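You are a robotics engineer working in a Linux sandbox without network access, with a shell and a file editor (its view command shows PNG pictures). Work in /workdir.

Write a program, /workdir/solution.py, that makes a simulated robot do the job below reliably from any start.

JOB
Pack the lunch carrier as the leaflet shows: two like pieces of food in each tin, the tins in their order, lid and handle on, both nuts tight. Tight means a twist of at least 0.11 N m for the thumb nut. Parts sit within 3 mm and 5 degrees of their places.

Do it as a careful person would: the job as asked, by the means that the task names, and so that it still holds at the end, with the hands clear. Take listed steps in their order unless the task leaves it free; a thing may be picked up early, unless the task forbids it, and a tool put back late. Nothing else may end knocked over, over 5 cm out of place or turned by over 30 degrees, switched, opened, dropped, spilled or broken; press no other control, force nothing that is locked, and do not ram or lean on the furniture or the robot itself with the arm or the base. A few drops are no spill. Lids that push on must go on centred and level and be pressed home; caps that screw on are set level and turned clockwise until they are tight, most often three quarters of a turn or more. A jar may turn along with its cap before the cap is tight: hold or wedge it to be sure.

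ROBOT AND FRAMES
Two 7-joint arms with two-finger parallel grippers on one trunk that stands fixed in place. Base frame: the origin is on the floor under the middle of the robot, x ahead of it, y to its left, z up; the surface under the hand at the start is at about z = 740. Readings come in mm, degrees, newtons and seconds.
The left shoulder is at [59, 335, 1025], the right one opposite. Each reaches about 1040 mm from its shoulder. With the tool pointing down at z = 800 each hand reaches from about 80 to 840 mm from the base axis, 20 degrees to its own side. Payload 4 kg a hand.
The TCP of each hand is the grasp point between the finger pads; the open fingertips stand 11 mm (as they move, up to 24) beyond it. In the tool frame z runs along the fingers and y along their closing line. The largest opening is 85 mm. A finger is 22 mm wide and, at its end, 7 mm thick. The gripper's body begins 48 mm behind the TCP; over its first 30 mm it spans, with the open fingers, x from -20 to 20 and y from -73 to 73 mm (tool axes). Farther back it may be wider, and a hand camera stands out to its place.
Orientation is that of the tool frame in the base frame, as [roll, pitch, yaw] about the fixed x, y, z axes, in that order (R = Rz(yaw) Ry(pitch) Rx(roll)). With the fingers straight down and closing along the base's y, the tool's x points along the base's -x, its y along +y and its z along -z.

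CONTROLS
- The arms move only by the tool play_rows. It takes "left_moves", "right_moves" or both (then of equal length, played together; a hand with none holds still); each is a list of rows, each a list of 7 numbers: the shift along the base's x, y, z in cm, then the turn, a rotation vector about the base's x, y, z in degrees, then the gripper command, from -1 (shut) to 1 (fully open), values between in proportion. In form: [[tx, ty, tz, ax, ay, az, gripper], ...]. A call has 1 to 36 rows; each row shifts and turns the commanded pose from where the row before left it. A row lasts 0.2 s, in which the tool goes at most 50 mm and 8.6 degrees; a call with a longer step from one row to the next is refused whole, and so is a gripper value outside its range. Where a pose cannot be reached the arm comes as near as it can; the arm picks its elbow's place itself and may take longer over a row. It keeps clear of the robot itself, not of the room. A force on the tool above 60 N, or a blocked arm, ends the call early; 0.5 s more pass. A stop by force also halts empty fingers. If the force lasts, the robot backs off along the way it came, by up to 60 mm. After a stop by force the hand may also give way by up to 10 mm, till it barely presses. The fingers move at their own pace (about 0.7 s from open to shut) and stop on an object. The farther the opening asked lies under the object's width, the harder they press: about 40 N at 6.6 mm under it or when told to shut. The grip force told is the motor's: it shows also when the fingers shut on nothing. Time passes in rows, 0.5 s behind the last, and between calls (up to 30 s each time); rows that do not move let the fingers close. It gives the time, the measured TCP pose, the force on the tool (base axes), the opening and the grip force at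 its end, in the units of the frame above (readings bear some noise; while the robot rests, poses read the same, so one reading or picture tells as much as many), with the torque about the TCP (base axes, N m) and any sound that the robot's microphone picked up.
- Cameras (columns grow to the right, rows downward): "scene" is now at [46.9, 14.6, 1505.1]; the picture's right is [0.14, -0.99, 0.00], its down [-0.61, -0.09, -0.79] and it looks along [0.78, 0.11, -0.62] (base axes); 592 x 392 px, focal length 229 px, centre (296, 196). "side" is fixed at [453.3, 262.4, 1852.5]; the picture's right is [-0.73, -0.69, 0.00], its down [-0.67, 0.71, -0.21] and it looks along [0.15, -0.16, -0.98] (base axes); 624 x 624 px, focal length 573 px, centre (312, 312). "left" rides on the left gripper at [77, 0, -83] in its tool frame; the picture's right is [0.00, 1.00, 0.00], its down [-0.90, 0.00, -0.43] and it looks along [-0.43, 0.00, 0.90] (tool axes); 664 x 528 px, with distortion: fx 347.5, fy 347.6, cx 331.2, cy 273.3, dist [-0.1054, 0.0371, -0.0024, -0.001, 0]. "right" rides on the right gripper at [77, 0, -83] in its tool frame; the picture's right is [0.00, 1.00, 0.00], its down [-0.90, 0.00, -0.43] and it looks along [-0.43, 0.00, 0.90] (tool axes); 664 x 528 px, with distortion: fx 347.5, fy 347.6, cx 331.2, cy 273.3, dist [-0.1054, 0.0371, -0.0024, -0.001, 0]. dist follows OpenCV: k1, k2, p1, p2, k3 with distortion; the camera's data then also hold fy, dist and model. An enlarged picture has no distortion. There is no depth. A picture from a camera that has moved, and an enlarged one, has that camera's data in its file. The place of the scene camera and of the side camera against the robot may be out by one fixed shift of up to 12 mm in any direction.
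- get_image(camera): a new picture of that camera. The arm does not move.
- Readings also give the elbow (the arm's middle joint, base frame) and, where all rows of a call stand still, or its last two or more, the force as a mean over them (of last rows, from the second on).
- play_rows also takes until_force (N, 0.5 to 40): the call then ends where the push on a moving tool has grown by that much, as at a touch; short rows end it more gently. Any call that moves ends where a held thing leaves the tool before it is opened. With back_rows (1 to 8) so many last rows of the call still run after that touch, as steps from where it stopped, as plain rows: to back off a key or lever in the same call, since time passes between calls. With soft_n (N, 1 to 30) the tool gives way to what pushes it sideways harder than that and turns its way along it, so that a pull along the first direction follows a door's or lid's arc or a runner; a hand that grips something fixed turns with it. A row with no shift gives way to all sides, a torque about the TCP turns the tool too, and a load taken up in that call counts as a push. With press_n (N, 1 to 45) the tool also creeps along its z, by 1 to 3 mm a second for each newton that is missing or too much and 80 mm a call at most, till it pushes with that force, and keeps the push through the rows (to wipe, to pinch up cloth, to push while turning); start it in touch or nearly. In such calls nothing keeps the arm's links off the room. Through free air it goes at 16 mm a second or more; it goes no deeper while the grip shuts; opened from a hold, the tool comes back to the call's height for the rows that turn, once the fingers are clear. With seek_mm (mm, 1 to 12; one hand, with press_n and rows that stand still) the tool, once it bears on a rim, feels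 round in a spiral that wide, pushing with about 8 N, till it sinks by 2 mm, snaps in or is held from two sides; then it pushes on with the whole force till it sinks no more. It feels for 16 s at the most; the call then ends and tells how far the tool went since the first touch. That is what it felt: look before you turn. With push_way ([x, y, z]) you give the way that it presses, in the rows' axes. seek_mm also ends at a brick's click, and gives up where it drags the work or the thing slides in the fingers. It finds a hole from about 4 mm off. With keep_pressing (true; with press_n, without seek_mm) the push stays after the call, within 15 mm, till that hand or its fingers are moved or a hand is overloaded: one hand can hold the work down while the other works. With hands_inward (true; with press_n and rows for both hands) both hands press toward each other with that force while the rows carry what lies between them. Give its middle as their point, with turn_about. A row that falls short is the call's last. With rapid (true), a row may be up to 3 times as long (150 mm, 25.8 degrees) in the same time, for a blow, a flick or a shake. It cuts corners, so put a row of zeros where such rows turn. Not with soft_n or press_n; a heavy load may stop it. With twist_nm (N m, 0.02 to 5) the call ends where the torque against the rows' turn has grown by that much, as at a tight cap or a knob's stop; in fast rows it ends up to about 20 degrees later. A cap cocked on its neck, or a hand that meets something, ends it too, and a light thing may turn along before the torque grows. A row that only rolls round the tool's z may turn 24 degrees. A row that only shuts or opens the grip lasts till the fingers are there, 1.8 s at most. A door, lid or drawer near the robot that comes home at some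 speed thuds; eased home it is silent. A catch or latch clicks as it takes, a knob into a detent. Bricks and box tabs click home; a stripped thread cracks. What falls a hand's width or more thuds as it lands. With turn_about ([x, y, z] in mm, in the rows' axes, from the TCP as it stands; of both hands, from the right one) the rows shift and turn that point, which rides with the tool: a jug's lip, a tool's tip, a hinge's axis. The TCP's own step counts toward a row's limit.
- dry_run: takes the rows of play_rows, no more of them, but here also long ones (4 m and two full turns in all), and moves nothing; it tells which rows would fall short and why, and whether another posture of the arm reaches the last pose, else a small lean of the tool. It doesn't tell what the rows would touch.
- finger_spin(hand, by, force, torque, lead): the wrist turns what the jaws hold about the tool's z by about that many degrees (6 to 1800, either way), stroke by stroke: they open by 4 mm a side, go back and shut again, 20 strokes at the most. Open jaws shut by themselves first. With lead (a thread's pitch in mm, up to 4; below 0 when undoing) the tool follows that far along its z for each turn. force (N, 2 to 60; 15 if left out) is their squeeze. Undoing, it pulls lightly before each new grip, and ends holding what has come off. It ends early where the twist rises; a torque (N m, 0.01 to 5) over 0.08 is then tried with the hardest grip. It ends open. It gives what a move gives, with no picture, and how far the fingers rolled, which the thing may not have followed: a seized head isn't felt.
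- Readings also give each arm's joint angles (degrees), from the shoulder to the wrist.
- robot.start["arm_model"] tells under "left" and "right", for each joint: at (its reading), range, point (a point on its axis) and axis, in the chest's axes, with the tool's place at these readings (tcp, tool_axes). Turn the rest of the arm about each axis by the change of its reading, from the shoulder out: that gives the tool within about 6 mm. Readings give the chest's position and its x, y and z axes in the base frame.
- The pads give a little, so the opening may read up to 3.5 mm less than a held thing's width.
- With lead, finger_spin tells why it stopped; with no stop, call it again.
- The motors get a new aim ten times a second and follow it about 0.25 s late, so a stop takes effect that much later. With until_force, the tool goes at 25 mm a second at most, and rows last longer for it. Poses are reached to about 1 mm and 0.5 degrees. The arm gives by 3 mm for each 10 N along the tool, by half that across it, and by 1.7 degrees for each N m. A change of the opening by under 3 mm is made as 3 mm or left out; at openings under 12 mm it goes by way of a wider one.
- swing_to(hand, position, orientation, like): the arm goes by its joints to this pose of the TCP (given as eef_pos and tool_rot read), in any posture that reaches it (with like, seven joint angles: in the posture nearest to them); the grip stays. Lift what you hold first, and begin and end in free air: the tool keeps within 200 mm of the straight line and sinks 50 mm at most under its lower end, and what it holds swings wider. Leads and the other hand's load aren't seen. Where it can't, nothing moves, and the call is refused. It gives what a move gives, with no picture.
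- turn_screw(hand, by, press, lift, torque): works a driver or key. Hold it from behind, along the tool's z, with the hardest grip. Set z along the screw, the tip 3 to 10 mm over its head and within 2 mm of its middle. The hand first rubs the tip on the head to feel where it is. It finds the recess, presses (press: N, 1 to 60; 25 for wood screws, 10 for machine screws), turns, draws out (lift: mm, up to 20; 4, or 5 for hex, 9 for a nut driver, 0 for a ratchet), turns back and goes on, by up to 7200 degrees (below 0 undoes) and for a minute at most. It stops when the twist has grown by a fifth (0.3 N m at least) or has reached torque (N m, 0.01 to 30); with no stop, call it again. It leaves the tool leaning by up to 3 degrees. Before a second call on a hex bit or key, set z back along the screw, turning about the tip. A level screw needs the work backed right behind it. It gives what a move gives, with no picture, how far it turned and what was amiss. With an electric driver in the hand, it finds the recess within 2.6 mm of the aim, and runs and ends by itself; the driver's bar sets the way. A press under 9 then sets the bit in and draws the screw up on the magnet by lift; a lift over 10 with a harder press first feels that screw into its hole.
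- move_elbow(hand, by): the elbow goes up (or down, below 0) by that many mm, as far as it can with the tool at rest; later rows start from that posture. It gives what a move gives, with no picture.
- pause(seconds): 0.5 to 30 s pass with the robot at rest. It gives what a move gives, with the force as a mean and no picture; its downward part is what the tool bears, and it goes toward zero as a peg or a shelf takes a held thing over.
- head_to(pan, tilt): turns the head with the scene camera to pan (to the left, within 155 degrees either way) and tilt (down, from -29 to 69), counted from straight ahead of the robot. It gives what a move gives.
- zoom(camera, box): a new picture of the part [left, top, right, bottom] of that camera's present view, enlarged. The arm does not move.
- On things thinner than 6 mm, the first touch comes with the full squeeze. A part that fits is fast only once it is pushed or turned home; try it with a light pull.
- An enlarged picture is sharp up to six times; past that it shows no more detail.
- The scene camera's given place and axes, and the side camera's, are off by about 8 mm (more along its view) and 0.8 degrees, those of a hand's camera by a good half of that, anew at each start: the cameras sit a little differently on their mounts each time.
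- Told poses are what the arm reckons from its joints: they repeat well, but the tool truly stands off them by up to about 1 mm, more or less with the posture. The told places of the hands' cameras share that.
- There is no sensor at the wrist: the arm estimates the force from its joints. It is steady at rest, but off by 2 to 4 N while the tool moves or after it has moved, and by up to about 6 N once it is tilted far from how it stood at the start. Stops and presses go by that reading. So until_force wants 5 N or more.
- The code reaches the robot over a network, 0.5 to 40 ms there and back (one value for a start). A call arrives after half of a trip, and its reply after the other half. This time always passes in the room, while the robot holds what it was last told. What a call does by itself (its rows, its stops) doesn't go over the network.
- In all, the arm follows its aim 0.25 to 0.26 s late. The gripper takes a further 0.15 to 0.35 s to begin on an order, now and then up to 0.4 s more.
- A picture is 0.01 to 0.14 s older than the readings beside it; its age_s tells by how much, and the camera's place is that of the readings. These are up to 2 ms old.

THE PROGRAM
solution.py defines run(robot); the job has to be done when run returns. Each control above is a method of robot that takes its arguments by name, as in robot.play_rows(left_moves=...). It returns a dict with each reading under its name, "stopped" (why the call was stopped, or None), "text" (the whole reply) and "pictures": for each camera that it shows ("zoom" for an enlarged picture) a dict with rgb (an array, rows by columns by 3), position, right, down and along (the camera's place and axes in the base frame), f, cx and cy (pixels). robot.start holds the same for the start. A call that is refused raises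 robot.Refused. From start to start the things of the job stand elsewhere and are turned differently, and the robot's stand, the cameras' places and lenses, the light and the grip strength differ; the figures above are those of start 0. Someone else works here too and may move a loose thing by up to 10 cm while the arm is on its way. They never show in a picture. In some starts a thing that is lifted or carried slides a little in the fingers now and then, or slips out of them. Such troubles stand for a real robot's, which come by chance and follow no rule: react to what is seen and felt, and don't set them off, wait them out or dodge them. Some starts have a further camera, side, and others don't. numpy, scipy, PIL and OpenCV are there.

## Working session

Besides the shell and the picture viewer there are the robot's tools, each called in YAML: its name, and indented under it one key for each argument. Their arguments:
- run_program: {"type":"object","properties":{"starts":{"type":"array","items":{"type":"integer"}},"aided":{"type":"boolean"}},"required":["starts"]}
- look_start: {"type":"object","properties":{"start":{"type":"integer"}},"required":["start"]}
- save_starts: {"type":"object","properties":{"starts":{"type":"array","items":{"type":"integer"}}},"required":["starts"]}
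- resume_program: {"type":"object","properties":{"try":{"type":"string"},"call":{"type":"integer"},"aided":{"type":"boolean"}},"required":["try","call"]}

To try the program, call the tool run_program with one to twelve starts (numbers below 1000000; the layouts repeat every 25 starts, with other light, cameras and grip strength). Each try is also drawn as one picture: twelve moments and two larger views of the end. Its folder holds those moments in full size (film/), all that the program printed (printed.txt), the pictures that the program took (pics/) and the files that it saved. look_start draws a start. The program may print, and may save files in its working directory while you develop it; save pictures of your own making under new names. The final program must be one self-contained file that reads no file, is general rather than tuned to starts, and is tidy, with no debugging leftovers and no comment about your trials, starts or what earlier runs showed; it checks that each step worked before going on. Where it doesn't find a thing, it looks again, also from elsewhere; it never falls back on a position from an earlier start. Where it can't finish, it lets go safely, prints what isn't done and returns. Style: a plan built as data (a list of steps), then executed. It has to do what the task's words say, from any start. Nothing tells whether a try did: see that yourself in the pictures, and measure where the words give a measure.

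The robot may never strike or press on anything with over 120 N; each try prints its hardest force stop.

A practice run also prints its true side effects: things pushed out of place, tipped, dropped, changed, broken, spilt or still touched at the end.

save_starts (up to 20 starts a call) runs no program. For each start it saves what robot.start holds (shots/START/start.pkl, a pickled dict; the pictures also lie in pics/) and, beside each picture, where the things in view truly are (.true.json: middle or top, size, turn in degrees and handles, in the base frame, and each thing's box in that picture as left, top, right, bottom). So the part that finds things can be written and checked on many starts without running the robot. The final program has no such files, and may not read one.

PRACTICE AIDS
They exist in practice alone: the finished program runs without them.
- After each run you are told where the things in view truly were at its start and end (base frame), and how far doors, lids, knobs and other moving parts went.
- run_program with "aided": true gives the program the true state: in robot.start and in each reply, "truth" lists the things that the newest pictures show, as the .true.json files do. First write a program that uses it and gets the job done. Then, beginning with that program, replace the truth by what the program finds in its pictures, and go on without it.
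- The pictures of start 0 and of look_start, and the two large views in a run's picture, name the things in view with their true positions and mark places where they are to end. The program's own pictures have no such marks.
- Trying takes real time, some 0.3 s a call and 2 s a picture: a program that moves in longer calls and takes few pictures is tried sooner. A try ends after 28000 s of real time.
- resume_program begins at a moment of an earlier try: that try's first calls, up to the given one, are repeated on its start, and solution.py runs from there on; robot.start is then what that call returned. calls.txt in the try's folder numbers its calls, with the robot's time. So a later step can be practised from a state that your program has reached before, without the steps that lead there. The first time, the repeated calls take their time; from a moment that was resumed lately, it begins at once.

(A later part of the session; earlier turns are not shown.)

```bash
cd /workdir && ls -la . src dev && cat src/p0_head.py src/p1_poses.py src/p2_shapes.py
```

```text
.:
total 64
drwxr-xr-x  8 agent agent  4096 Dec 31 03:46 .
drwxr-xr-x 22 root  root   4096 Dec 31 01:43 ..
drwxr-xr-x  2 agent agent  4096 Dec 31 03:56 dev
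drwxr-xr-x  2 agent agent  4096 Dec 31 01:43 pics
drwxr-xr-x 35 agent agent  4096 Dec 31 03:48 runs
drwxr-xr-x 27 agent agent  4096 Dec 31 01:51 shots
-rw-r--r--  1 agent agent 29378 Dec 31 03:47 solution.py
drwxr-xr-x  2 agent agent  4096 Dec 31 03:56 src
drwxr-xr-x  3 agent agent  4096 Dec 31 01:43 start0

dev:
total 54696
drwxr-xr-x 2 agent agent    4096 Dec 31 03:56 .
drwxr-xr-x 8 agent agent    4096 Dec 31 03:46 ..
-rw-r--r-- 1 agent agent    5397 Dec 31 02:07 ba.py
-rw-r--r-- 1 agent agent    5428 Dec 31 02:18 base.py
-rw-r--r-- 1 agent agent     425 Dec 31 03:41 cal8_0.json
-rw-r--r-- 1 agent agent     429 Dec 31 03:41 cal8_10.json
-rw-r--r-- 1 agent agent     424 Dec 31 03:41 cal8_15.json
-rw-r--r-- 1 agent agent     423 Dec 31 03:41 cal8_23.json
-rw-r--r-- 1 agent agent     425 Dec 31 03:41 cal8_6.json
-rw-r--r-- 1 agent agent     583 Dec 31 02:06 cal_0_left_cam.json
-rw-r--r-- 1 agent agent     587 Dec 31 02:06 cal_0_left_tcp.json
-rw-r--r-- 1 agent agent     586 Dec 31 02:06 cal_4_left_cam.json
-rw-r--r-- 1 agent agent     479 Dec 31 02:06 cal_4_left_tcp.json
-rw-r--r-- 1 agent agent     586 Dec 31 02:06 cal_6_left_cam.json
-rw-r--r-- 1 agent agent     586 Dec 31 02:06 cal_6_left_tcp.json
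-rw-r--r-- 1 agent agent 1330894 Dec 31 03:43 f0.png
-rw-r--r-- 1 agent agent 1342827 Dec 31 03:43 f1.png
-rw-r--r-- 1 agent agent 1522291 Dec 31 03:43 f2.png
-rw-r--r-- 1 agent agent    1478 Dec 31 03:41 f2.py
-rw-r--r-- 1 agent agent 1552440 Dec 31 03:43 f3.png
-rw-r--r-- 1 agent agent    3773 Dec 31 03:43 f3.py
-rw-r--r-- 1 agent agent 1457349 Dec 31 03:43 f4.png
-rw-r--r-- 1 agent agent     308 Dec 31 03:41 fing.json
-rw-r--r-- 1 agent agent    1898 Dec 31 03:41 fit_fing.py
-rw-r--r-- 1 agent agent    1796 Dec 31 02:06 fit_tin.py
-rw-r--r-- 1 agent agent 1469248 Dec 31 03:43 h0.png
-rw-r--r-- 1 agent agent 1537307 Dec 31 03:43 h1.png
-rw-r--r-- 1 agent agent 1481796 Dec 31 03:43 h2.png
-rw-r--r-- 1 agent agent 1581627 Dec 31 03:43 h3.png
-rw-r--r-- 1 agent agent 1476886 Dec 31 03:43 h4.png
-rw-r--r-- 1 agent agent    1771 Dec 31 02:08 jo.py
-rw-r--r-- 1 agent agent 1429238 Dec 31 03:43 l0.png
-rw-r--r-- 1 agent agent 1450247 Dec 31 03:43 l1.png
-rw-r--r-- 1 agent agent 1486111 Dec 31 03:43 l2.png
-rw-r--r-- 1 agent agent 1532988 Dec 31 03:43 l3.png
-rw-r--r-- 1 agent agent 1428541 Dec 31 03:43 l4.png
-rw-r--r-- 1 agent agent 3980154 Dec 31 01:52 leaves.png
-rw-r--r-- 1 agent agent 2706439 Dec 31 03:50 m1.png
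-rw-r--r-- 1 agent agent 2218650 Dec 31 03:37 m2.png
-rw-r--r-- 1 agent agent 2180374 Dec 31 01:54 m3.png
-rw-r--r-- 1 agent agent     679 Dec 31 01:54 mont.py
-rw-r--r-- 1 agent agent    2816 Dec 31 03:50 off.py
-rw-r--r-- 1 agent agent   88390 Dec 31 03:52 res.pkl
-rw-r--r-- 1 agent agent 3166714 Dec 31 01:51 scenes0.png
-rw-r--r-- 1 agent agent 3348791 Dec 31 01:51 scenes1.png
-rw-r--r-- 1 agent agent 2585435 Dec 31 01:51 scenes2.png
-rw-r--r-- 1 agent agent    2949 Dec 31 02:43 stack.py
-rw-r--r-- 1 agent agent     574 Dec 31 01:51 summ.py
-rw-r--r-- 1 agent agent   35418 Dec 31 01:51 summ.txt
-rw-r--r-- 1 agent agent 1403632 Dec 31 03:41 t0.png
-rw-r--r-- 1 agent agent 1394769 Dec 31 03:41 t1.png
-rw-r--r-- 1 agent agent     410 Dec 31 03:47 t1.py
-rw-r--r-- 1 agent agent 1507081 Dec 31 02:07 t2.png
-rw-r--r-- 1 agent agent     183 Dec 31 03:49 t2.py
-rw-r--r-- 1 agent agent 1578896 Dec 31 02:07 t3.png
-rw-r--r-- 1 agent agent    1122 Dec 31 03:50 t3.py
-rw-r--r-- 1 agent agent     675 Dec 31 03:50 t3b.py
-rw-r--r-- 1 agent agent 1537924 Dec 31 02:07 t4.png
-rw-r--r-- 1 agent agent    2828 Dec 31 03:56 t4.py
-rw-r--r-- 1 agent agent 1505085 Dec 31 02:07 t5.png
-rw-r--r-- 1 agent agent 1455165 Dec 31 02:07 t6.png
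-rw-r--r-- 1 agent agent 1500128 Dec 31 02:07 t7.png
-rw-r--r-- 1 agent agent 1540839 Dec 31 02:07 t8.png

src:
total 72
drwxr-xr-x 2 agent agent  4096 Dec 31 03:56 .
drwxr-xr-x 8 agent agent  4096 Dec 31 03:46 ..
-rw-r--r-- 1 agent agent  1775 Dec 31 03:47 dev_rec.py
-rw-r--r-- 1 agent agent   686 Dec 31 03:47 dev_survey.py
-rw-r--r-- 1 agent agent   731 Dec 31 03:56 p0_head.py
-rw-r--r-- 1 agent agent  2498 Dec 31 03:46 p1_poses.py
-rw-r--r-- 1 agent agent  7110 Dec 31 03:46 p2_shapes.py
-rw-r--r-- 1 agent agent  8860 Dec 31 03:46 p3_vision.py
-rw-r--r-- 1 agent agent  7736 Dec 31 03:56 p4_arm.py
-rw-r--r-- 1 agent agent 12054 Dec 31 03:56 p5_parts.py
-rw-r--r-- 1 agent agent  7695 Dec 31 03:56 p6_plan.py
"""Packs the three-tier lunch carrier as its leaflet shows.

The hand cameras are calibrated against the robot's own fingers and every part is found by
fitting a model of its edges to their pictures. The job is a list of steps (`PLAN`); each step
looks before it acts, checks its result and is tried again if that is not right.
Lengths are in mm, angles in degrees and forces in N. A pose is a 4 x 4 matrix.
"""
from dataclasses import dataclass
from itertools import product
from typing import Callable

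import cv2
import numpy as np
from numpy.linalg import inv, norm
from scipy.spatial import Delaunay, cKDTree
from scipy.spatial.transform import Rotation


class Trouble(Exception):
    """A step did not go as it should."""


# ---------------------------------------------------------------------------------- poses

def pose(position=(0, 0, 0), turn=(0, 0, 0)):
    """The pose, or array of poses, with this position and rotation vector."""
    position, turn = np.broadcast_arrays(np.asarray(position, float), np.asarray(turn, float))
    rotations = Rotation.from_rotvec(np.radians(turn).reshape(-1, 3)).as_matrix()
    result = np.zeros(position.shape[:-1] + (4, 4))
    result[..., :3, :3] = rotations.reshape(position.shape[:-1] + (3, 3))
    result[..., :3, 3] = position
    result[..., 3, 3] = 1
    return result


def spin(angles):
    """Turns about z."""
    return pose(turn=np.multiply.outer(angles, [0, 0, 1]))


def grid(x=0, y=0, z=0, roll=0, pitch=0, yaw=0):
    """One pose for each combination of these shifts and turns."""
    steps = np.stack(np.meshgrid(x, y, z, roll, pitch, yaw), -1).reshape(-1, 6)
    return pose(steps[:, :3], steps[:, 3:])


def place_of(frame):
    return frame[..., :3, 3]


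def turn_of(frame):
    return Rotation.from_matrix(frame[..., :3, :3]).as_rotvec(degrees=True)


def bearing(vector):
    return np.degrees(np.arctan2(vector[..., 1], vector[..., 0]))


def yaw_of(frame):
    return bearing(frame[..., :3, 0])


def tilt_of(frame):
    return np.degrees(np.arccos(np.minimum(np.abs(frame[..., 2, 2]), 1)))


def wrap(angle, period=360):
    return (angle + period / 2) % period - period / 2


def apart(one, other):
    """The distance between two poses in the ground plan."""
    return norm((place_of(one) - place_of(other))[..., :2], axis=-1)


def carried(frame, points):
    """Points given in a frame, or in each of many frames, as seen from outside it."""
    return points @ frame[..., :3, :3].swapaxes(-1, -2) + frame[..., None, :3, 3]


def raised(frame, height):
    return pose((0, 0, height)) @ frame


def turned(frame, turn, about=None):
    """The pose after a turn in base axes about a point, by default its own origin."""
    about = place_of(frame) if about is None else about
    return pose(about, turn) @ pose(-about) @ frame


def levelled(frame, height=None):
    """The pose set upright, and at this height if one is given."""
    x, y, z = place_of(frame)
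    return pose((x, y, z if height is None else height), (0, 0, yaw_of(frame)))


def pointing(position, yaw, tilt=0):
    """A tool pose: fingers down, then tilted about their closing line toward the camera."""
    return pose(position) @ spin(yaw) @ pose(turn=(0, 180 + tilt, 0))


# ---------------------------------------------------------------------------------- shapes
# A shape lists the edges that show from `eye`, in the part's own frame (origin under its
# middle, x through the rods). A row is: point, tangent, outward normal and shade, which is
# 1 where it is brighter outward, -1 where it is darker and 0 where it may be either.

TABLE = 740
ROD_X, ROD_TOP = 75, 146.5
FRAME_TOP = 7
TIN_RADIUS, TIN_HEIGHT, TIN_FLOOR, EAR_UNDERSIDE = 60.1, 40, 4, 28
LID_SPIGOT, LID_FACE = 6, 10
HANDLE_FOOT, BAR_HEIGHT = 4, 52
NUT_RADIUS, NUT_HEIGHT = 12.3, 16
PLATTER_FLOOR, PLATTER_RIM = 4, 12
SIDES = (1, -1)


def arc(centre, radius, count, shade=0, middle=0, sweep=360):
    angles = np.radians(middle + sweep * ((np.arange(count) + 0.5) / count - 0.5))
    outward = np.c_[np.cos(angles), np.sin(angles), np.zeros(count)]
    return np.c_[centre + radius * outward, np.cross((0, 0, 1), outward), outward,
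                 np.full(count, shade)]


def segment(start, end, outward, count, shade=0):
    along = np.subtract(end, start)
    points = start + np.outer((np.arange(count) + 0.5) / count, along)
    return np.c_[points, np.tile([*along / norm(along), *outward, shade], (count, 1))]


def flanks(eye, start, end, radii, count, shade=0):
    """The two sides of a round bar."""
    axis = np.subtract(end, start) / norm(np.subtract(end, start))
    across = np.cross(axis, eye - start)
    across /= norm(across)
    return np.vstack([segment(start + side * radii[0] * across, end + side * radii[1] * across,
                              side * across, count, shade) for side in SIDES])


def contour(eye, profile, count):
    """The outline of a convex turned body with this (radius, height) profile."""
    radii, heights = np.transpose(profile)
    sight = eye - (0, 0, heights.mean())
    across = np.cross(sight, (0.01, 0.02, 1))
    up = np.cross(across, sight)
    ring = arc((0, 0, 0), 1, count)
    outward = np.outer(ring[:, 0], across / norm(across)) + np.outer(ring[:, 1], up / norm(up))
    flat = norm(outward[:, :2], axis=1, keepdims=True)
    widest = np.argmax(flat * radii + outward[:, 2:] * heights, axis=1)
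    points = np.c_[outward[:, :2] / flat * radii[widest, None], heights[widest]]
    return np.c_[points, np.cross(sight / norm(sight), outward), outward, np.zeros(count)]


def near_side(edges, eye):
    return edges[np.sum(edges[:, 6:9] * (eye - edges[:, :3]), axis=1) > 0]


def far_side(edges, eye):
    return edges[np.sum(edges[:, 6:9] * (eye - edges[:, :3]), axis=1) <= 0]


def unhidden(edges, eye, solids):
    """The edges that no upright cylinder (x, y, radius, bottom, top) hides from above."""
    for x, y, radius, bottom, top in solids:
        points, sight = edges[:, :3], eye - edges[:, :3]
        nearest = np.sum(((x, y) - points[:, :2]) * sight[:, :2], axis=1)
        nearest /= np.sum(sight[:, :2] ** 2, axis=1) + 1e-9
        low, high = ((level - points[:, 2]) / sight[:, 2] for level in (bottom, top))
        share = np.clip(nearest, np.maximum(low, 0), high)[:, None]
        miss = norm(points[:, :2] + share * sight[:, :2] - (x, y), axis=1)
        edges = edges[(miss > radius + 1) | (high <= 0)]
    return edges


def lifted(shape, eye, height):
    edges = shape(eye - (0, 0, height))
    edges[:, 2] += height
    return edges


def pads_shape(_eye):
    """The grey strips of the open and the shut pads and the open ones' faces, in the tool frame."""
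    edges = []
    for side, (face, tip) in product(SIDES, ((42.45, 10.4), (-1.5, 23.5))):
        inner, outer, root, half = face + 2.2, face + 7.3, tip - 36.3, 10.4
        near, far = side * (inner + 0.8), side * (outer - 0.8)
        edges += [
            segment((half, side * inner, root + 1), (half, side * inner, tip - 6),
                    (0, -side, 0), 20, -1),
            segment((half, side * outer, root + 1), (half, side * outer, tip - 14),
                    (0, side, 0), 16, -1),
            segment((half, near, root), (half, far, root), (0, 0, -1), 8, -1),
            segment((half, near, tip - 1.95), (half, far, tip - 1.95), (0, 0, 1), 8)]
        if face > 0:
            edges += [
                segment((-half, side * face, root + 2), (-half, side * face, tip - 6),
                        (-1, 0, 0), 20, 1),
                segment((-6, side * face, tip), (6, side * face, tip), (0, 0, 1), 10, 1)]
    return np.vstack(edges)


def tin_shape(eye):
    top, under_rim = (0, 0, TIN_HEIGHT), (0, 0, TIN_HEIGHT - 2)
    ears = [arc((side * ROD_X, 0, 32), *ring) for side in SIDES
            for ring in ((9.55, 18, 0, 90 - 90 * side, 220), (4.1, 12))]
    return np.vstack([
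        far_side(arc(top, TIN_RADIUS, 80, 1), eye),
        near_side(arc(top, 57.1, 80, -1), eye), far_side(arc(under_rim, 57.1, 80, -1), eye),
        *[segment((-48, 1.5 * side, 33), (48, 1.5 * side, 33), (0, side, 0), 16, -1)
          for side in SIDES],
        unhidden(np.vstack(ears), eye, [(0, 0, TIN_RADIUS, 0, TIN_HEIGHT)])])


def rod_shape(eye, side, bottom):
    """A rod from this height up."""
    x = side * ROD_X
    count = int(np.clip((ROD_TOP - bottom) / 3, 8, 20))
    return np.vstack([flanks(eye, (x, 0, bottom), (x, 0, ROD_TOP - 1.5), (2.9, 2.9), count),
                      far_side(arc((x, 0, ROD_TOP), 2.1, 10), eye)])


def frame_shape(eye):
    disc = arc((0, 0, FRAME_TOP - 0.7), 62.5, 90)
    edges = [disc[np.abs(disc[:, 1]) > 12]]
    for side in SIDES:
        edges += [segment((84 * side, -8, 5), (84 * side, 8, 5), (side, 0, 0), 6),
                  rod_shape(eye, side, 25)]
        edges += [segment((65 * side, 10.6 * edge, 5), (82 * side, 10.6 * edge, 5),
                          (0, edge, 0), 6) for edge in SIDES]
    return np.vstack(edges)


def lid_shape(eye):
    rim = unhidden(arc((0, 0, LID_FACE), 60, 90), eye, [(0, 0, 11, LID_FACE, 29)])
    return np.vstack([rim, far_side(arc((0, 0, 27.7), 11.1, 24, 1), eye)])


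HANDLE_GRIP = [(x, 0, 11, 42 if abs(x) < 30 else HANDLE_FOOT, 62) for x in range(-30, 31, 10)]


def handle_shape(eye):
    feet, upper = [], []
    for side in SIDES:
        ring = (side * ROD_X, 0, HANDLE_FOOT)
        feet += [arc(ring, 12.55, 24, 0, 90 - 90 * side, 210), arc(ring, 4.05, 12)]
        upper += [flanks(eye, (0, 0, BAR_HEIGHT), (24 * side, 0, BAR_HEIGHT), (9.35, 7.95), 6)]
        for edge in SIDES:
            feet.append(segment((40 * side, 14.85 * edge, HANDLE_FOOT),
                                (65 * side, 14.85 * edge, HANDLE_FOOT), (0, edge, 0), 10))
            x = side * (35.35 + 1.2 * edge)
            upper.append(segment((x, -10, 61.8), (x, 10, 61.8), (side * edge, 0, 0), 7))
            if side * eye[0] > 50:
                upper.append(segment((36.5 * side, 10.7 * edge, 12),
                                     (36.5 * side, 10.7 * edge, 58), (0, edge, 0), 8))
    return np.vstack([unhidden(np.vstack(feet), eye, HANDLE_GRIP), *upper])


def nut_shape(eye):
    top = (0, 0, NUT_HEIGHT)
    return np.vstack([arc(top, NUT_RADIUS, 48), arc(top, 3.25, 16, 1)])


def food_shape(profile):
    return lambda eye: contour(eye, profile, 60)
```

```bash
cd /workdir && cat src/p3_vision.py src/p4_arm.py
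```

```text
# ---------------------------------------------------------------------------------- vision

# Colour axes in which the table's grain is faint and any change of hue is strong.
COLOUR_AXES = np.array([[0.47, 0.32, 0.19], [-0.70, 0.10, 1.32], [-0.62, 1.26, -0.62]], np.float32)


def sample(image, pixels):
    pixels = pixels.astype(np.float32)
    return cv2.remap(image, pixels[..., 0], pixels[..., 1], cv2.INTER_LINEAR,
                     borderMode=cv2.BORDER_REPLICATE)


def edge_field(image, blur):
    """For each pixel a vector at twice the angle of its edge, of length 1 at a clear edge."""
    smooth = cv2.GaussianBlur(image, (0, 0), blur)
    dx, dy = (cv2.Sobel(smooth, cv2.CV_32F, *order, scale=blur / 8) for order in ((1, 0), (0, 1)))
    xx, yy, xy = (np.einsum("ijk,ijk->ij", a, b) for a, b in ((dx, dx), (dy, dy), (dx, dy)))
    return np.dstack([xx - yy, 2 * xy]) / (xx + yy + 16)[..., None]


def doubled(normals):
    x, y = normals[..., 0], normals[..., 1]
    return np.stack([x * x - y * y, 2 * x * y], -1)


class View:
    """A picture, the poses of its camera and tool, and which of its pixels are not covered."""

    def __init__(self, picture, camera, tool):
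        self.picture, self.camera, self.tool = picture, camera, tool
        self.rgb = picture["rgb"]
        self.image = cv2.GaussianBlur(cv2.transform(np.float32(self.rgb), COLOUR_AXES), (0, 0), 0.8)
        self.clear = np.zeros(self.rgb.shape[:2], np.uint8)
        self.clear[4:-4, 4:-4] = 1
        self.fields = {}

    def project(self, points):
        local = (points - place_of(self.camera)) @ self.camera[:3, :3]
        depth = np.maximum(local[..., 2], 1)
        x, y = (np.clip(local[..., axis] / depth, -1.6, 1.6) for axis in (0, 1))
        k1, k2, p1, p2, k3 = self.picture["dist"]
        rr = x * x + y * y
        gain = 1 + rr * (k1 + rr * (k2 + rr * k3))
        u = x * gain + 2 * p1 * x * y + p2 * (rr + 2 * x * x)
        v = y * gain + p1 * (rr + 2 * y * y) + 2 * p2 * x * y
        return np.stack([self.picture["cx"] - 0.5 + self.picture["f"] * u,
                         self.picture["cy"] - 0.5 + self.picture["fy"] * v], -1)

    def shows(self, pixels):
        index = np.clip(np.rint(pixels).astype(int), 0, np.array(self.clear.shape[::-1]) - 1)
        return self.clear[index[..., 1], index[..., 0]] > 0

    def cover(self, hulls):
        """Leaves out what lies behind these convex bodies, each given by its corners."""
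        for corners in hulls:
            outline = cv2.convexHull(np.int32(np.rint(self.project(corners))))
            cv2.fillConvexPoly(self.clear, outline, 0)
            cv2.polylines(self.clear, [outline], True, 0, 5)
        return self

    def eye(self, frame):
        return place_of(inv(frame) @ self.camera)

    def scale(self, frame):
        """Pixels for each mm near this frame."""
        return self.picture["f"] / max(norm(self.eye(frame)) * 0.9, 60)

    def colours(self, points):
        pixels = self.project(points)
        return sample(self.rgb, pixels[None])[0][self.shows(pixels)].astype(float)

    def trace(self, frames, edges):
        """Where the edges fall in the picture, and their normals there."""
        pixels = self.project(carried(frames, edges[:, :3]))
        along = self.project(carried(frames, edges[:, :3] + 0.1 * edges[:, 3:6])) - pixels
        return pixels, along[..., ::-1] * (1, -1) / (norm(along, axis=-1, keepdims=True) + 1e-9)

    def support(self, frames, edges, slack):
        """For each frame: the evidence for the edges within `slack` mm, and how many show."""
        blur = float(np.clip(round(0.7 * slack * self.scale(frames[0])), 1, 5))
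        if blur not in self.fields:
            self.fields[blur] = edge_field(self.image, blur)
        pixels, normals = self.trace(frames, edges)
        shown = self.shows(pixels)
        evidence = np.sum(sample(self.fields[blur], pixels) * doubled(normals), axis=-1)
        return np.sum(evidence * shown, axis=-1), np.sum(shown, axis=-1)

    def match(self, frame, edges, reach):
        """How far each edge must move to meet one in the picture, and how the pose moves it."""
        pixels, normals = self.trace(frame, edges)
        outward = self.project(carried(frame, edges[:, :3] + 0.1 * edges[:, 6:9])) - pixels
        normals *= np.where(np.sum(outward * normals, axis=1) < 0, -1, 1)[:, None]
        steps = np.arange(-reach - 1, reach + 1.01, 0.5)
        line = pixels[:, None] + steps[:, None] * normals[:, None]
        sideways = (normals[:, ::-1] * (1, -1))[:, None]
        profile = sum(sample(self.image, line + k * sideways) for k in (-1, 0, 1)) / 3
        slope, steps = profile[:, 2:] - profile[:, :-2], steps[2:-2]
        strength = norm(slope, axis=2)
        before, here, after = strength[:, :-2], strength[:, 1:-1], strength[:, 2:]
        peak = (here >= before) & (here >= after) & (slope[:, 1:-1, 0] * edges[:, 9:] >= 0)
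        merit = peak * np.minimum(here, 20 if reach < 6 else 60) * np.exp(-(steps / reach) ** 2)
        best = np.arange(len(edges)), np.argmax(merit, axis=1)
        bend = np.minimum(before[best] - 2 * here[best] + after[best], -1e-6)
        offsets = steps[best[1]] + 0.25 * (before[best] - after[best]) / bend
        nudges = pose(0.01 * np.eye(6)[:, :3], 0.01 * np.eye(6)[:, 3:])
        moved = self.project(carried(frame @ nudges, edges[:, :3])) - pixels
        found = self.shows(pixels) & (merit[best] > 0) & (here[best] > 2.5)
        return offsets[found], np.sum(moved * normals, axis=-1).T[found] / 0.01


def agreement(shape, views, frames, slack=0.5):
    """For each pose, the share of the shape's edges that the pictures bear out."""
    evidence = shown = 0
    for view in views:
        more, count = view.support(frames, shape(view.eye(frames[len(frames) // 2])), slack)
        evidence, shown = evidence + more, shown + count
    return evidence / np.maximum(shown, max(20, 0.7 * np.max(shown)))


def best_of(shape, views, frames, slack):
    return frames[np.argmax(agreement(shape, views, frames, slack))]


def fit(shape, views, guess, spread, reaches=(3, 2, 1.2, 0.8, 0.8)):
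    """The pose near `guess` that lays the shape on the pictures' edges, and its agreement.

    `spread` is how far the guess may be out, along and about its own three axes.
    """
    frame, stiffness = guess, np.diag(1 / np.square(spread))
    for reach in reaches:
        pixels = [max(2, reach * view.scale(frame)) for view in views]
        matches = [view.match(frame, shape(view.eye(frame)), span)
                   for view, span in zip(views, pixels)]
        offsets, slopes = (np.concatenate(part) for part in zip(*matches))
        drift = inv(guess) @ frame
        drift = np.r_[place_of(drift), turn_of(drift)]
        step = np.zeros(6)
        for tolerance in max(pixels) / np.array([1, 2, 3, 4, 4]):
            weights = 0.25 / (1 + ((offsets - slopes @ step) / tolerance) ** 2)
            step = np.linalg.solve(slopes.T * weights @ slopes + stiffness,
                                   slopes.T * weights @ offsets - stiffness @ drift)
        frame = frame @ pose(step[:3], step[3:])
    return frame, agreement(shape, views, frame[None])[0]


def ground_plan(region, height, cell):
    """Points on a level grid over the region (x from, x to, y from, y to)."""
    x, y = np.meshgrid(np.arange(*region[:2], cell), np.arange(*region[2:], cell))
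    return np.dstack([x, y, np.full(x.shape, height)])


def find_rings(views, region, height, radius, count, cell=1.5):
    """The middles of the most likely level circles of this radius at this height."""
    points = ground_plan(np.add(region, np.multiply(radius, (-1, 1, -1, 1))), height, cell)
    evidence = seen = 0
    for view in views:
        pixels = view.project(points)
        shown = view.shows(pixels)
        evidence = evidence + edge_field(sample(view.image, pixels), 0.8) * shown[..., None]
        seen = seen + shown
    evidence = np.float32(evidence / np.maximum(seen, 1)[..., None])
    half = int(radius / cell) + 3
    spokes = np.dstack(np.meshgrid(*[cell * np.arange(-half, half + 1)] * 2))
    distance = norm(spokes, axis=2, keepdims=True) + 1e-9
    template = np.exp(-((distance - radius) / cell) ** 2) * doubled(spokes / distance)
    votes = sum(cv2.filter2D(evidence[..., k], -1, np.float32(template[..., k]),
                             borderType=cv2.BORDER_CONSTANT) for k in (0, 1))
    peaks = (votes >= cv2.dilate(votes, np.ones((15, 15), np.uint8))) & (votes > 0)
    return points[peaks][np.argsort(-votes[peaks])[:count]]


def colour_at(views, frame, points):
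    """The middling colour of these points of a part; black if none of them shows."""
    colours = np.vstack([view.colours(carried(frame, points)) for view in views])
    return np.median(colours, axis=0) + 1 if len(colours) else np.ones(3)


# ---------------------------------------------------------------------------------- arms

SHOULDERS = {"left": np.array([60, 330, 1025]), "right": np.array([60, -330, 1025])}
WRIST_TO_TCP, ARM_REACH = 309.5, 720
TWIST_SPAN = 143
EASY_POSTURE = [0, 25, 0, 85, 0, 70, 0]
FULL_OPENING = 85
NOMINAL_MOUNT = pose((77, 0, -82)) @ pose(turn=(0, -25.5, 0)) @ spin(90)


def gripper_boxes(gap):
    """The hand as boxes (low corner, high corner) in the tool frame; the fingers come first."""
    face, tip = gap / 2, 24.3 - 13.3 * (gap / FULL_OPENING) ** 2.3
    finger = np.array([[(-11, face, tip - 38), (11, face + 7.5, tip)],
                       [(-8, face + 7, tip - 32), (8, face + 14, tip - 7)],
                       [(-13, face, tip - 60), (13, face + 21, tip - 32)],
                       [(-19.5, face + 8, -55), (19.5, face + 32.5, tip - 42)]])
    body = [[(-20, -max(face + 31, 58), -80), (20, max(face + 31, 58), -48)],
            [(-42, -42, -330), (42, 42, -78)],
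            [(55, -22, -110), (100, 22, -66)],
            [(-62, -45, -170), (80, 45, -98)]]
    return np.vstack([finger, np.sort(finger * (1, -1, 1), axis=1), body])


def box_corners(box):
    return np.stack(np.meshgrid(*box.T), -1).reshape(-1, 3)


def clearance(tools, gap, obstacles):
    """For each tool pose, the least distance from the hand to the balls (x, y, z, radius)."""
    points = carried(inv(tools), obstacles[:, :3])
    least = np.full(len(tools), np.inf)
    for low, high in gripper_boxes(gap):
        outside = np.maximum(np.maximum(low - points, points - high), 0)
        least = np.minimum(least, np.min(norm(outside, axis=-1) - obstacles[:, 3], axis=-1))
    return least


def lean_and_yaw(tool):
    """A tool's orientation as a yaw about the vertical, followed by a lean away from it."""
    axis = np.cross((0, 0, -1), tool[..., :3, 2])
    lean = axis / (norm(axis, axis=-1, keepdims=True) + 1e-12) * tilt_of(tool)[..., None]
    return lean, bearing(-(pose(turn=-lean) @ tool)[..., :3, 0])


class Link:
    """The robot and its newest readings."""

    def __init__(self, robot):
        self.robot, self.readings = robot, robot.start

    def call(self, control, **arguments):
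        try:
            reply = getattr(self.robot, control)(**arguments)
        except self.robot.Refused as refusal:
            raise Trouble(f"{control} was refused: {refusal}") from refusal
        if "left_eef_pos" in reply:
            self.readings = reply
        return reply


class Arm:
    """One arm with its gripper and camera."""

    def __init__(self, link, side):
        self.link, self.side = link, side
        self.shoulder = SHOULDERS[side]
        self.mount = NOMINAL_MOUNT
        self.opening = FULL_OPENING
        self.is_parked = False

    def reading(self, name):
        return self.link.readings[f"{self.side}_{name}"]

    @property
    def tool(self):
        turn = Rotation.from_euler("xyz", self.reading("tool_rot"), degrees=True)
        return pose(self.reading("eef_pos"), turn.as_rotvec(degrees=True))

    @property
    def gap(self):
        return self.reading("finger_gap")

    def to_wrist(self, tools):
        return place_of(tools) - WRIST_TO_TCP * tools[..., :3, 2] - self.shoulder

    def overreach(self, tools):
        return norm(self.to_wrist(tools), axis=-1) - ARM_REACH

    def twist(self, tools):
        """The hand's yaw against the arm's own direction; the last joint bounds it."""
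        return (lean_and_yaw(tools)[1] - bearing(self.to_wrist(tools))) % 360

    def within_reach(self, tools):
        """The poses, drawn in toward the shoulder at the same height if they lie too far out."""
        wrist = self.to_wrist(tools)
        share = np.sqrt(ARM_REACH ** 2 - wrist[..., 2] ** 2) / norm(wrist[..., :2], axis=-1)
        return pose(np.minimum(share - 1, 0)[..., None] * wrist * (1, 1, 0)) @ tools

    def play(self, rows, **options):
        """Plays rows of (shift, turn) and tells why they were cut short, if they were."""
        grip = 2 * self.opening / FULL_OPENING - 1
        rows = [[*(float(mm) / 10 for mm in row[:3]), *map(float, row[3:]), grip] for row in rows]
        for first in range(0, len(rows), 36):
            reply = self.link.call("play_rows", **{f"{self.side}_moves": rows[first:first + 36]},
                                   **options)
            if reply["stopped"]:
                return reply["stopped"]
        return None

    def rows_to(self, target, step, turn):
        """Rows along a straight line, turning the way round that the last joint allows."""
        start = self.tool
        (lean, yaw), (end_lean, end_yaw) = lean_and_yaw(start), lean_and_yaw(target)
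        swing = wrap(end_yaw - yaw)
        if abs(swing) > 25:
            joint = self.reading("joint angles")[6]
            twist = 180 - joint if self.side == "left" else 180 + joint
            needed = self.twist(target) - twist
            swing += 360 * round((needed - swing) / 360)
        shift = place_of(target) - place_of(start)
        count = int(max(norm(shift) / step, np.hypot(swing, norm(end_lean - lean)) / turn)) + 1
        share = np.linspace(0, 1, count + 1)
        path = pose(turn=lean + np.outer(share, end_lean - lean)) @ spin(yaw + swing * share)
        return np.c_[np.tile(shift / count, (count, 1)), turn_of(path[1:] @ inv(path[:-1]))]

    def move(self, target, step=45, turn=7.5):
        """Goes straight to a pose through free air."""
        stopped = self.play([*self.rows_to(target, step, turn), np.zeros(6)])
        if stopped:
            raise Trouble(f"the {self.side} arm stopped: {stopped}")

    def feel(self, target, force, step=4):
        """Goes slowly toward a pose and tells whether it met something on the way."""
        return bool(self.play(self.rows_to(target, step, 2), until_force=force))

    def set_jaws(self, opening):
        self.opening = opening
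        self.play(np.zeros((2, 6)))

    def swing(self, target):
        """Goes to a pose by the joints, into the arm's easiest posture."""
        angles = Rotation.from_matrix(target[:3, :3]).as_euler("xyz", degrees=True)
        self.link.call("swing_to", hand=self.side, position=place_of(target).tolist(),
                       orientation=angles.tolist(), like=EASY_POSTURE)

    def snap(self):
        """A picture with its tool pose; the picture's axes tell that more finely."""
        picture = self.link.call("get_image", camera=self.side)["pictures"][self.side]
        axes = np.transpose([picture["right"], picture["down"], picture["along"]])
        turn = Rotation.from_matrix(axes @ NOMINAL_MOUNT[:3, :3].T).as_rotvec(degrees=True)
        return picture, pose(self.reading("eef_pos"), turn), self.gap

    def view(self, snapshot=None):
        picture, tool, gap = snapshot or self.snap()
        fingers = [carried(tool, box_corners(box)) for box in gripper_boxes(gap)[:-3]]
        return View(picture, tool @ self.mount, tool).cover(fingers)

    def calibrate(self, snapshots):
        """Finds how the camera sits on the hand from pictures of the open and shut fingers."""
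        middle = [box_corners(np.array([(-25, -22, -45), (25, 22, 40)]))]
        outside = [middle[0] + (0, 46 * side, 0) for side in SIDES]
        views = [View(picture, NOMINAL_MOUNT, None).cover(middle if gap > 40 else outside)
                 for picture, _, gap in snapshots]
        frame = best_of(pads_shape, views, grid(*[np.arange(-9, 9.1, 1.5)] * 3), 1.2)
        frame, quality = fit(pads_shape, views, frame, (9, 9, 9, 1, 1, 1), (1.5, 1, 0.7, 0.5, 0.5))
        if quality < 0.4:
            raise Trouble(f"the {self.side} camera does not show its fingers clearly")
        self.mount = inv(frame) @ NOMINAL_MOUNT
```

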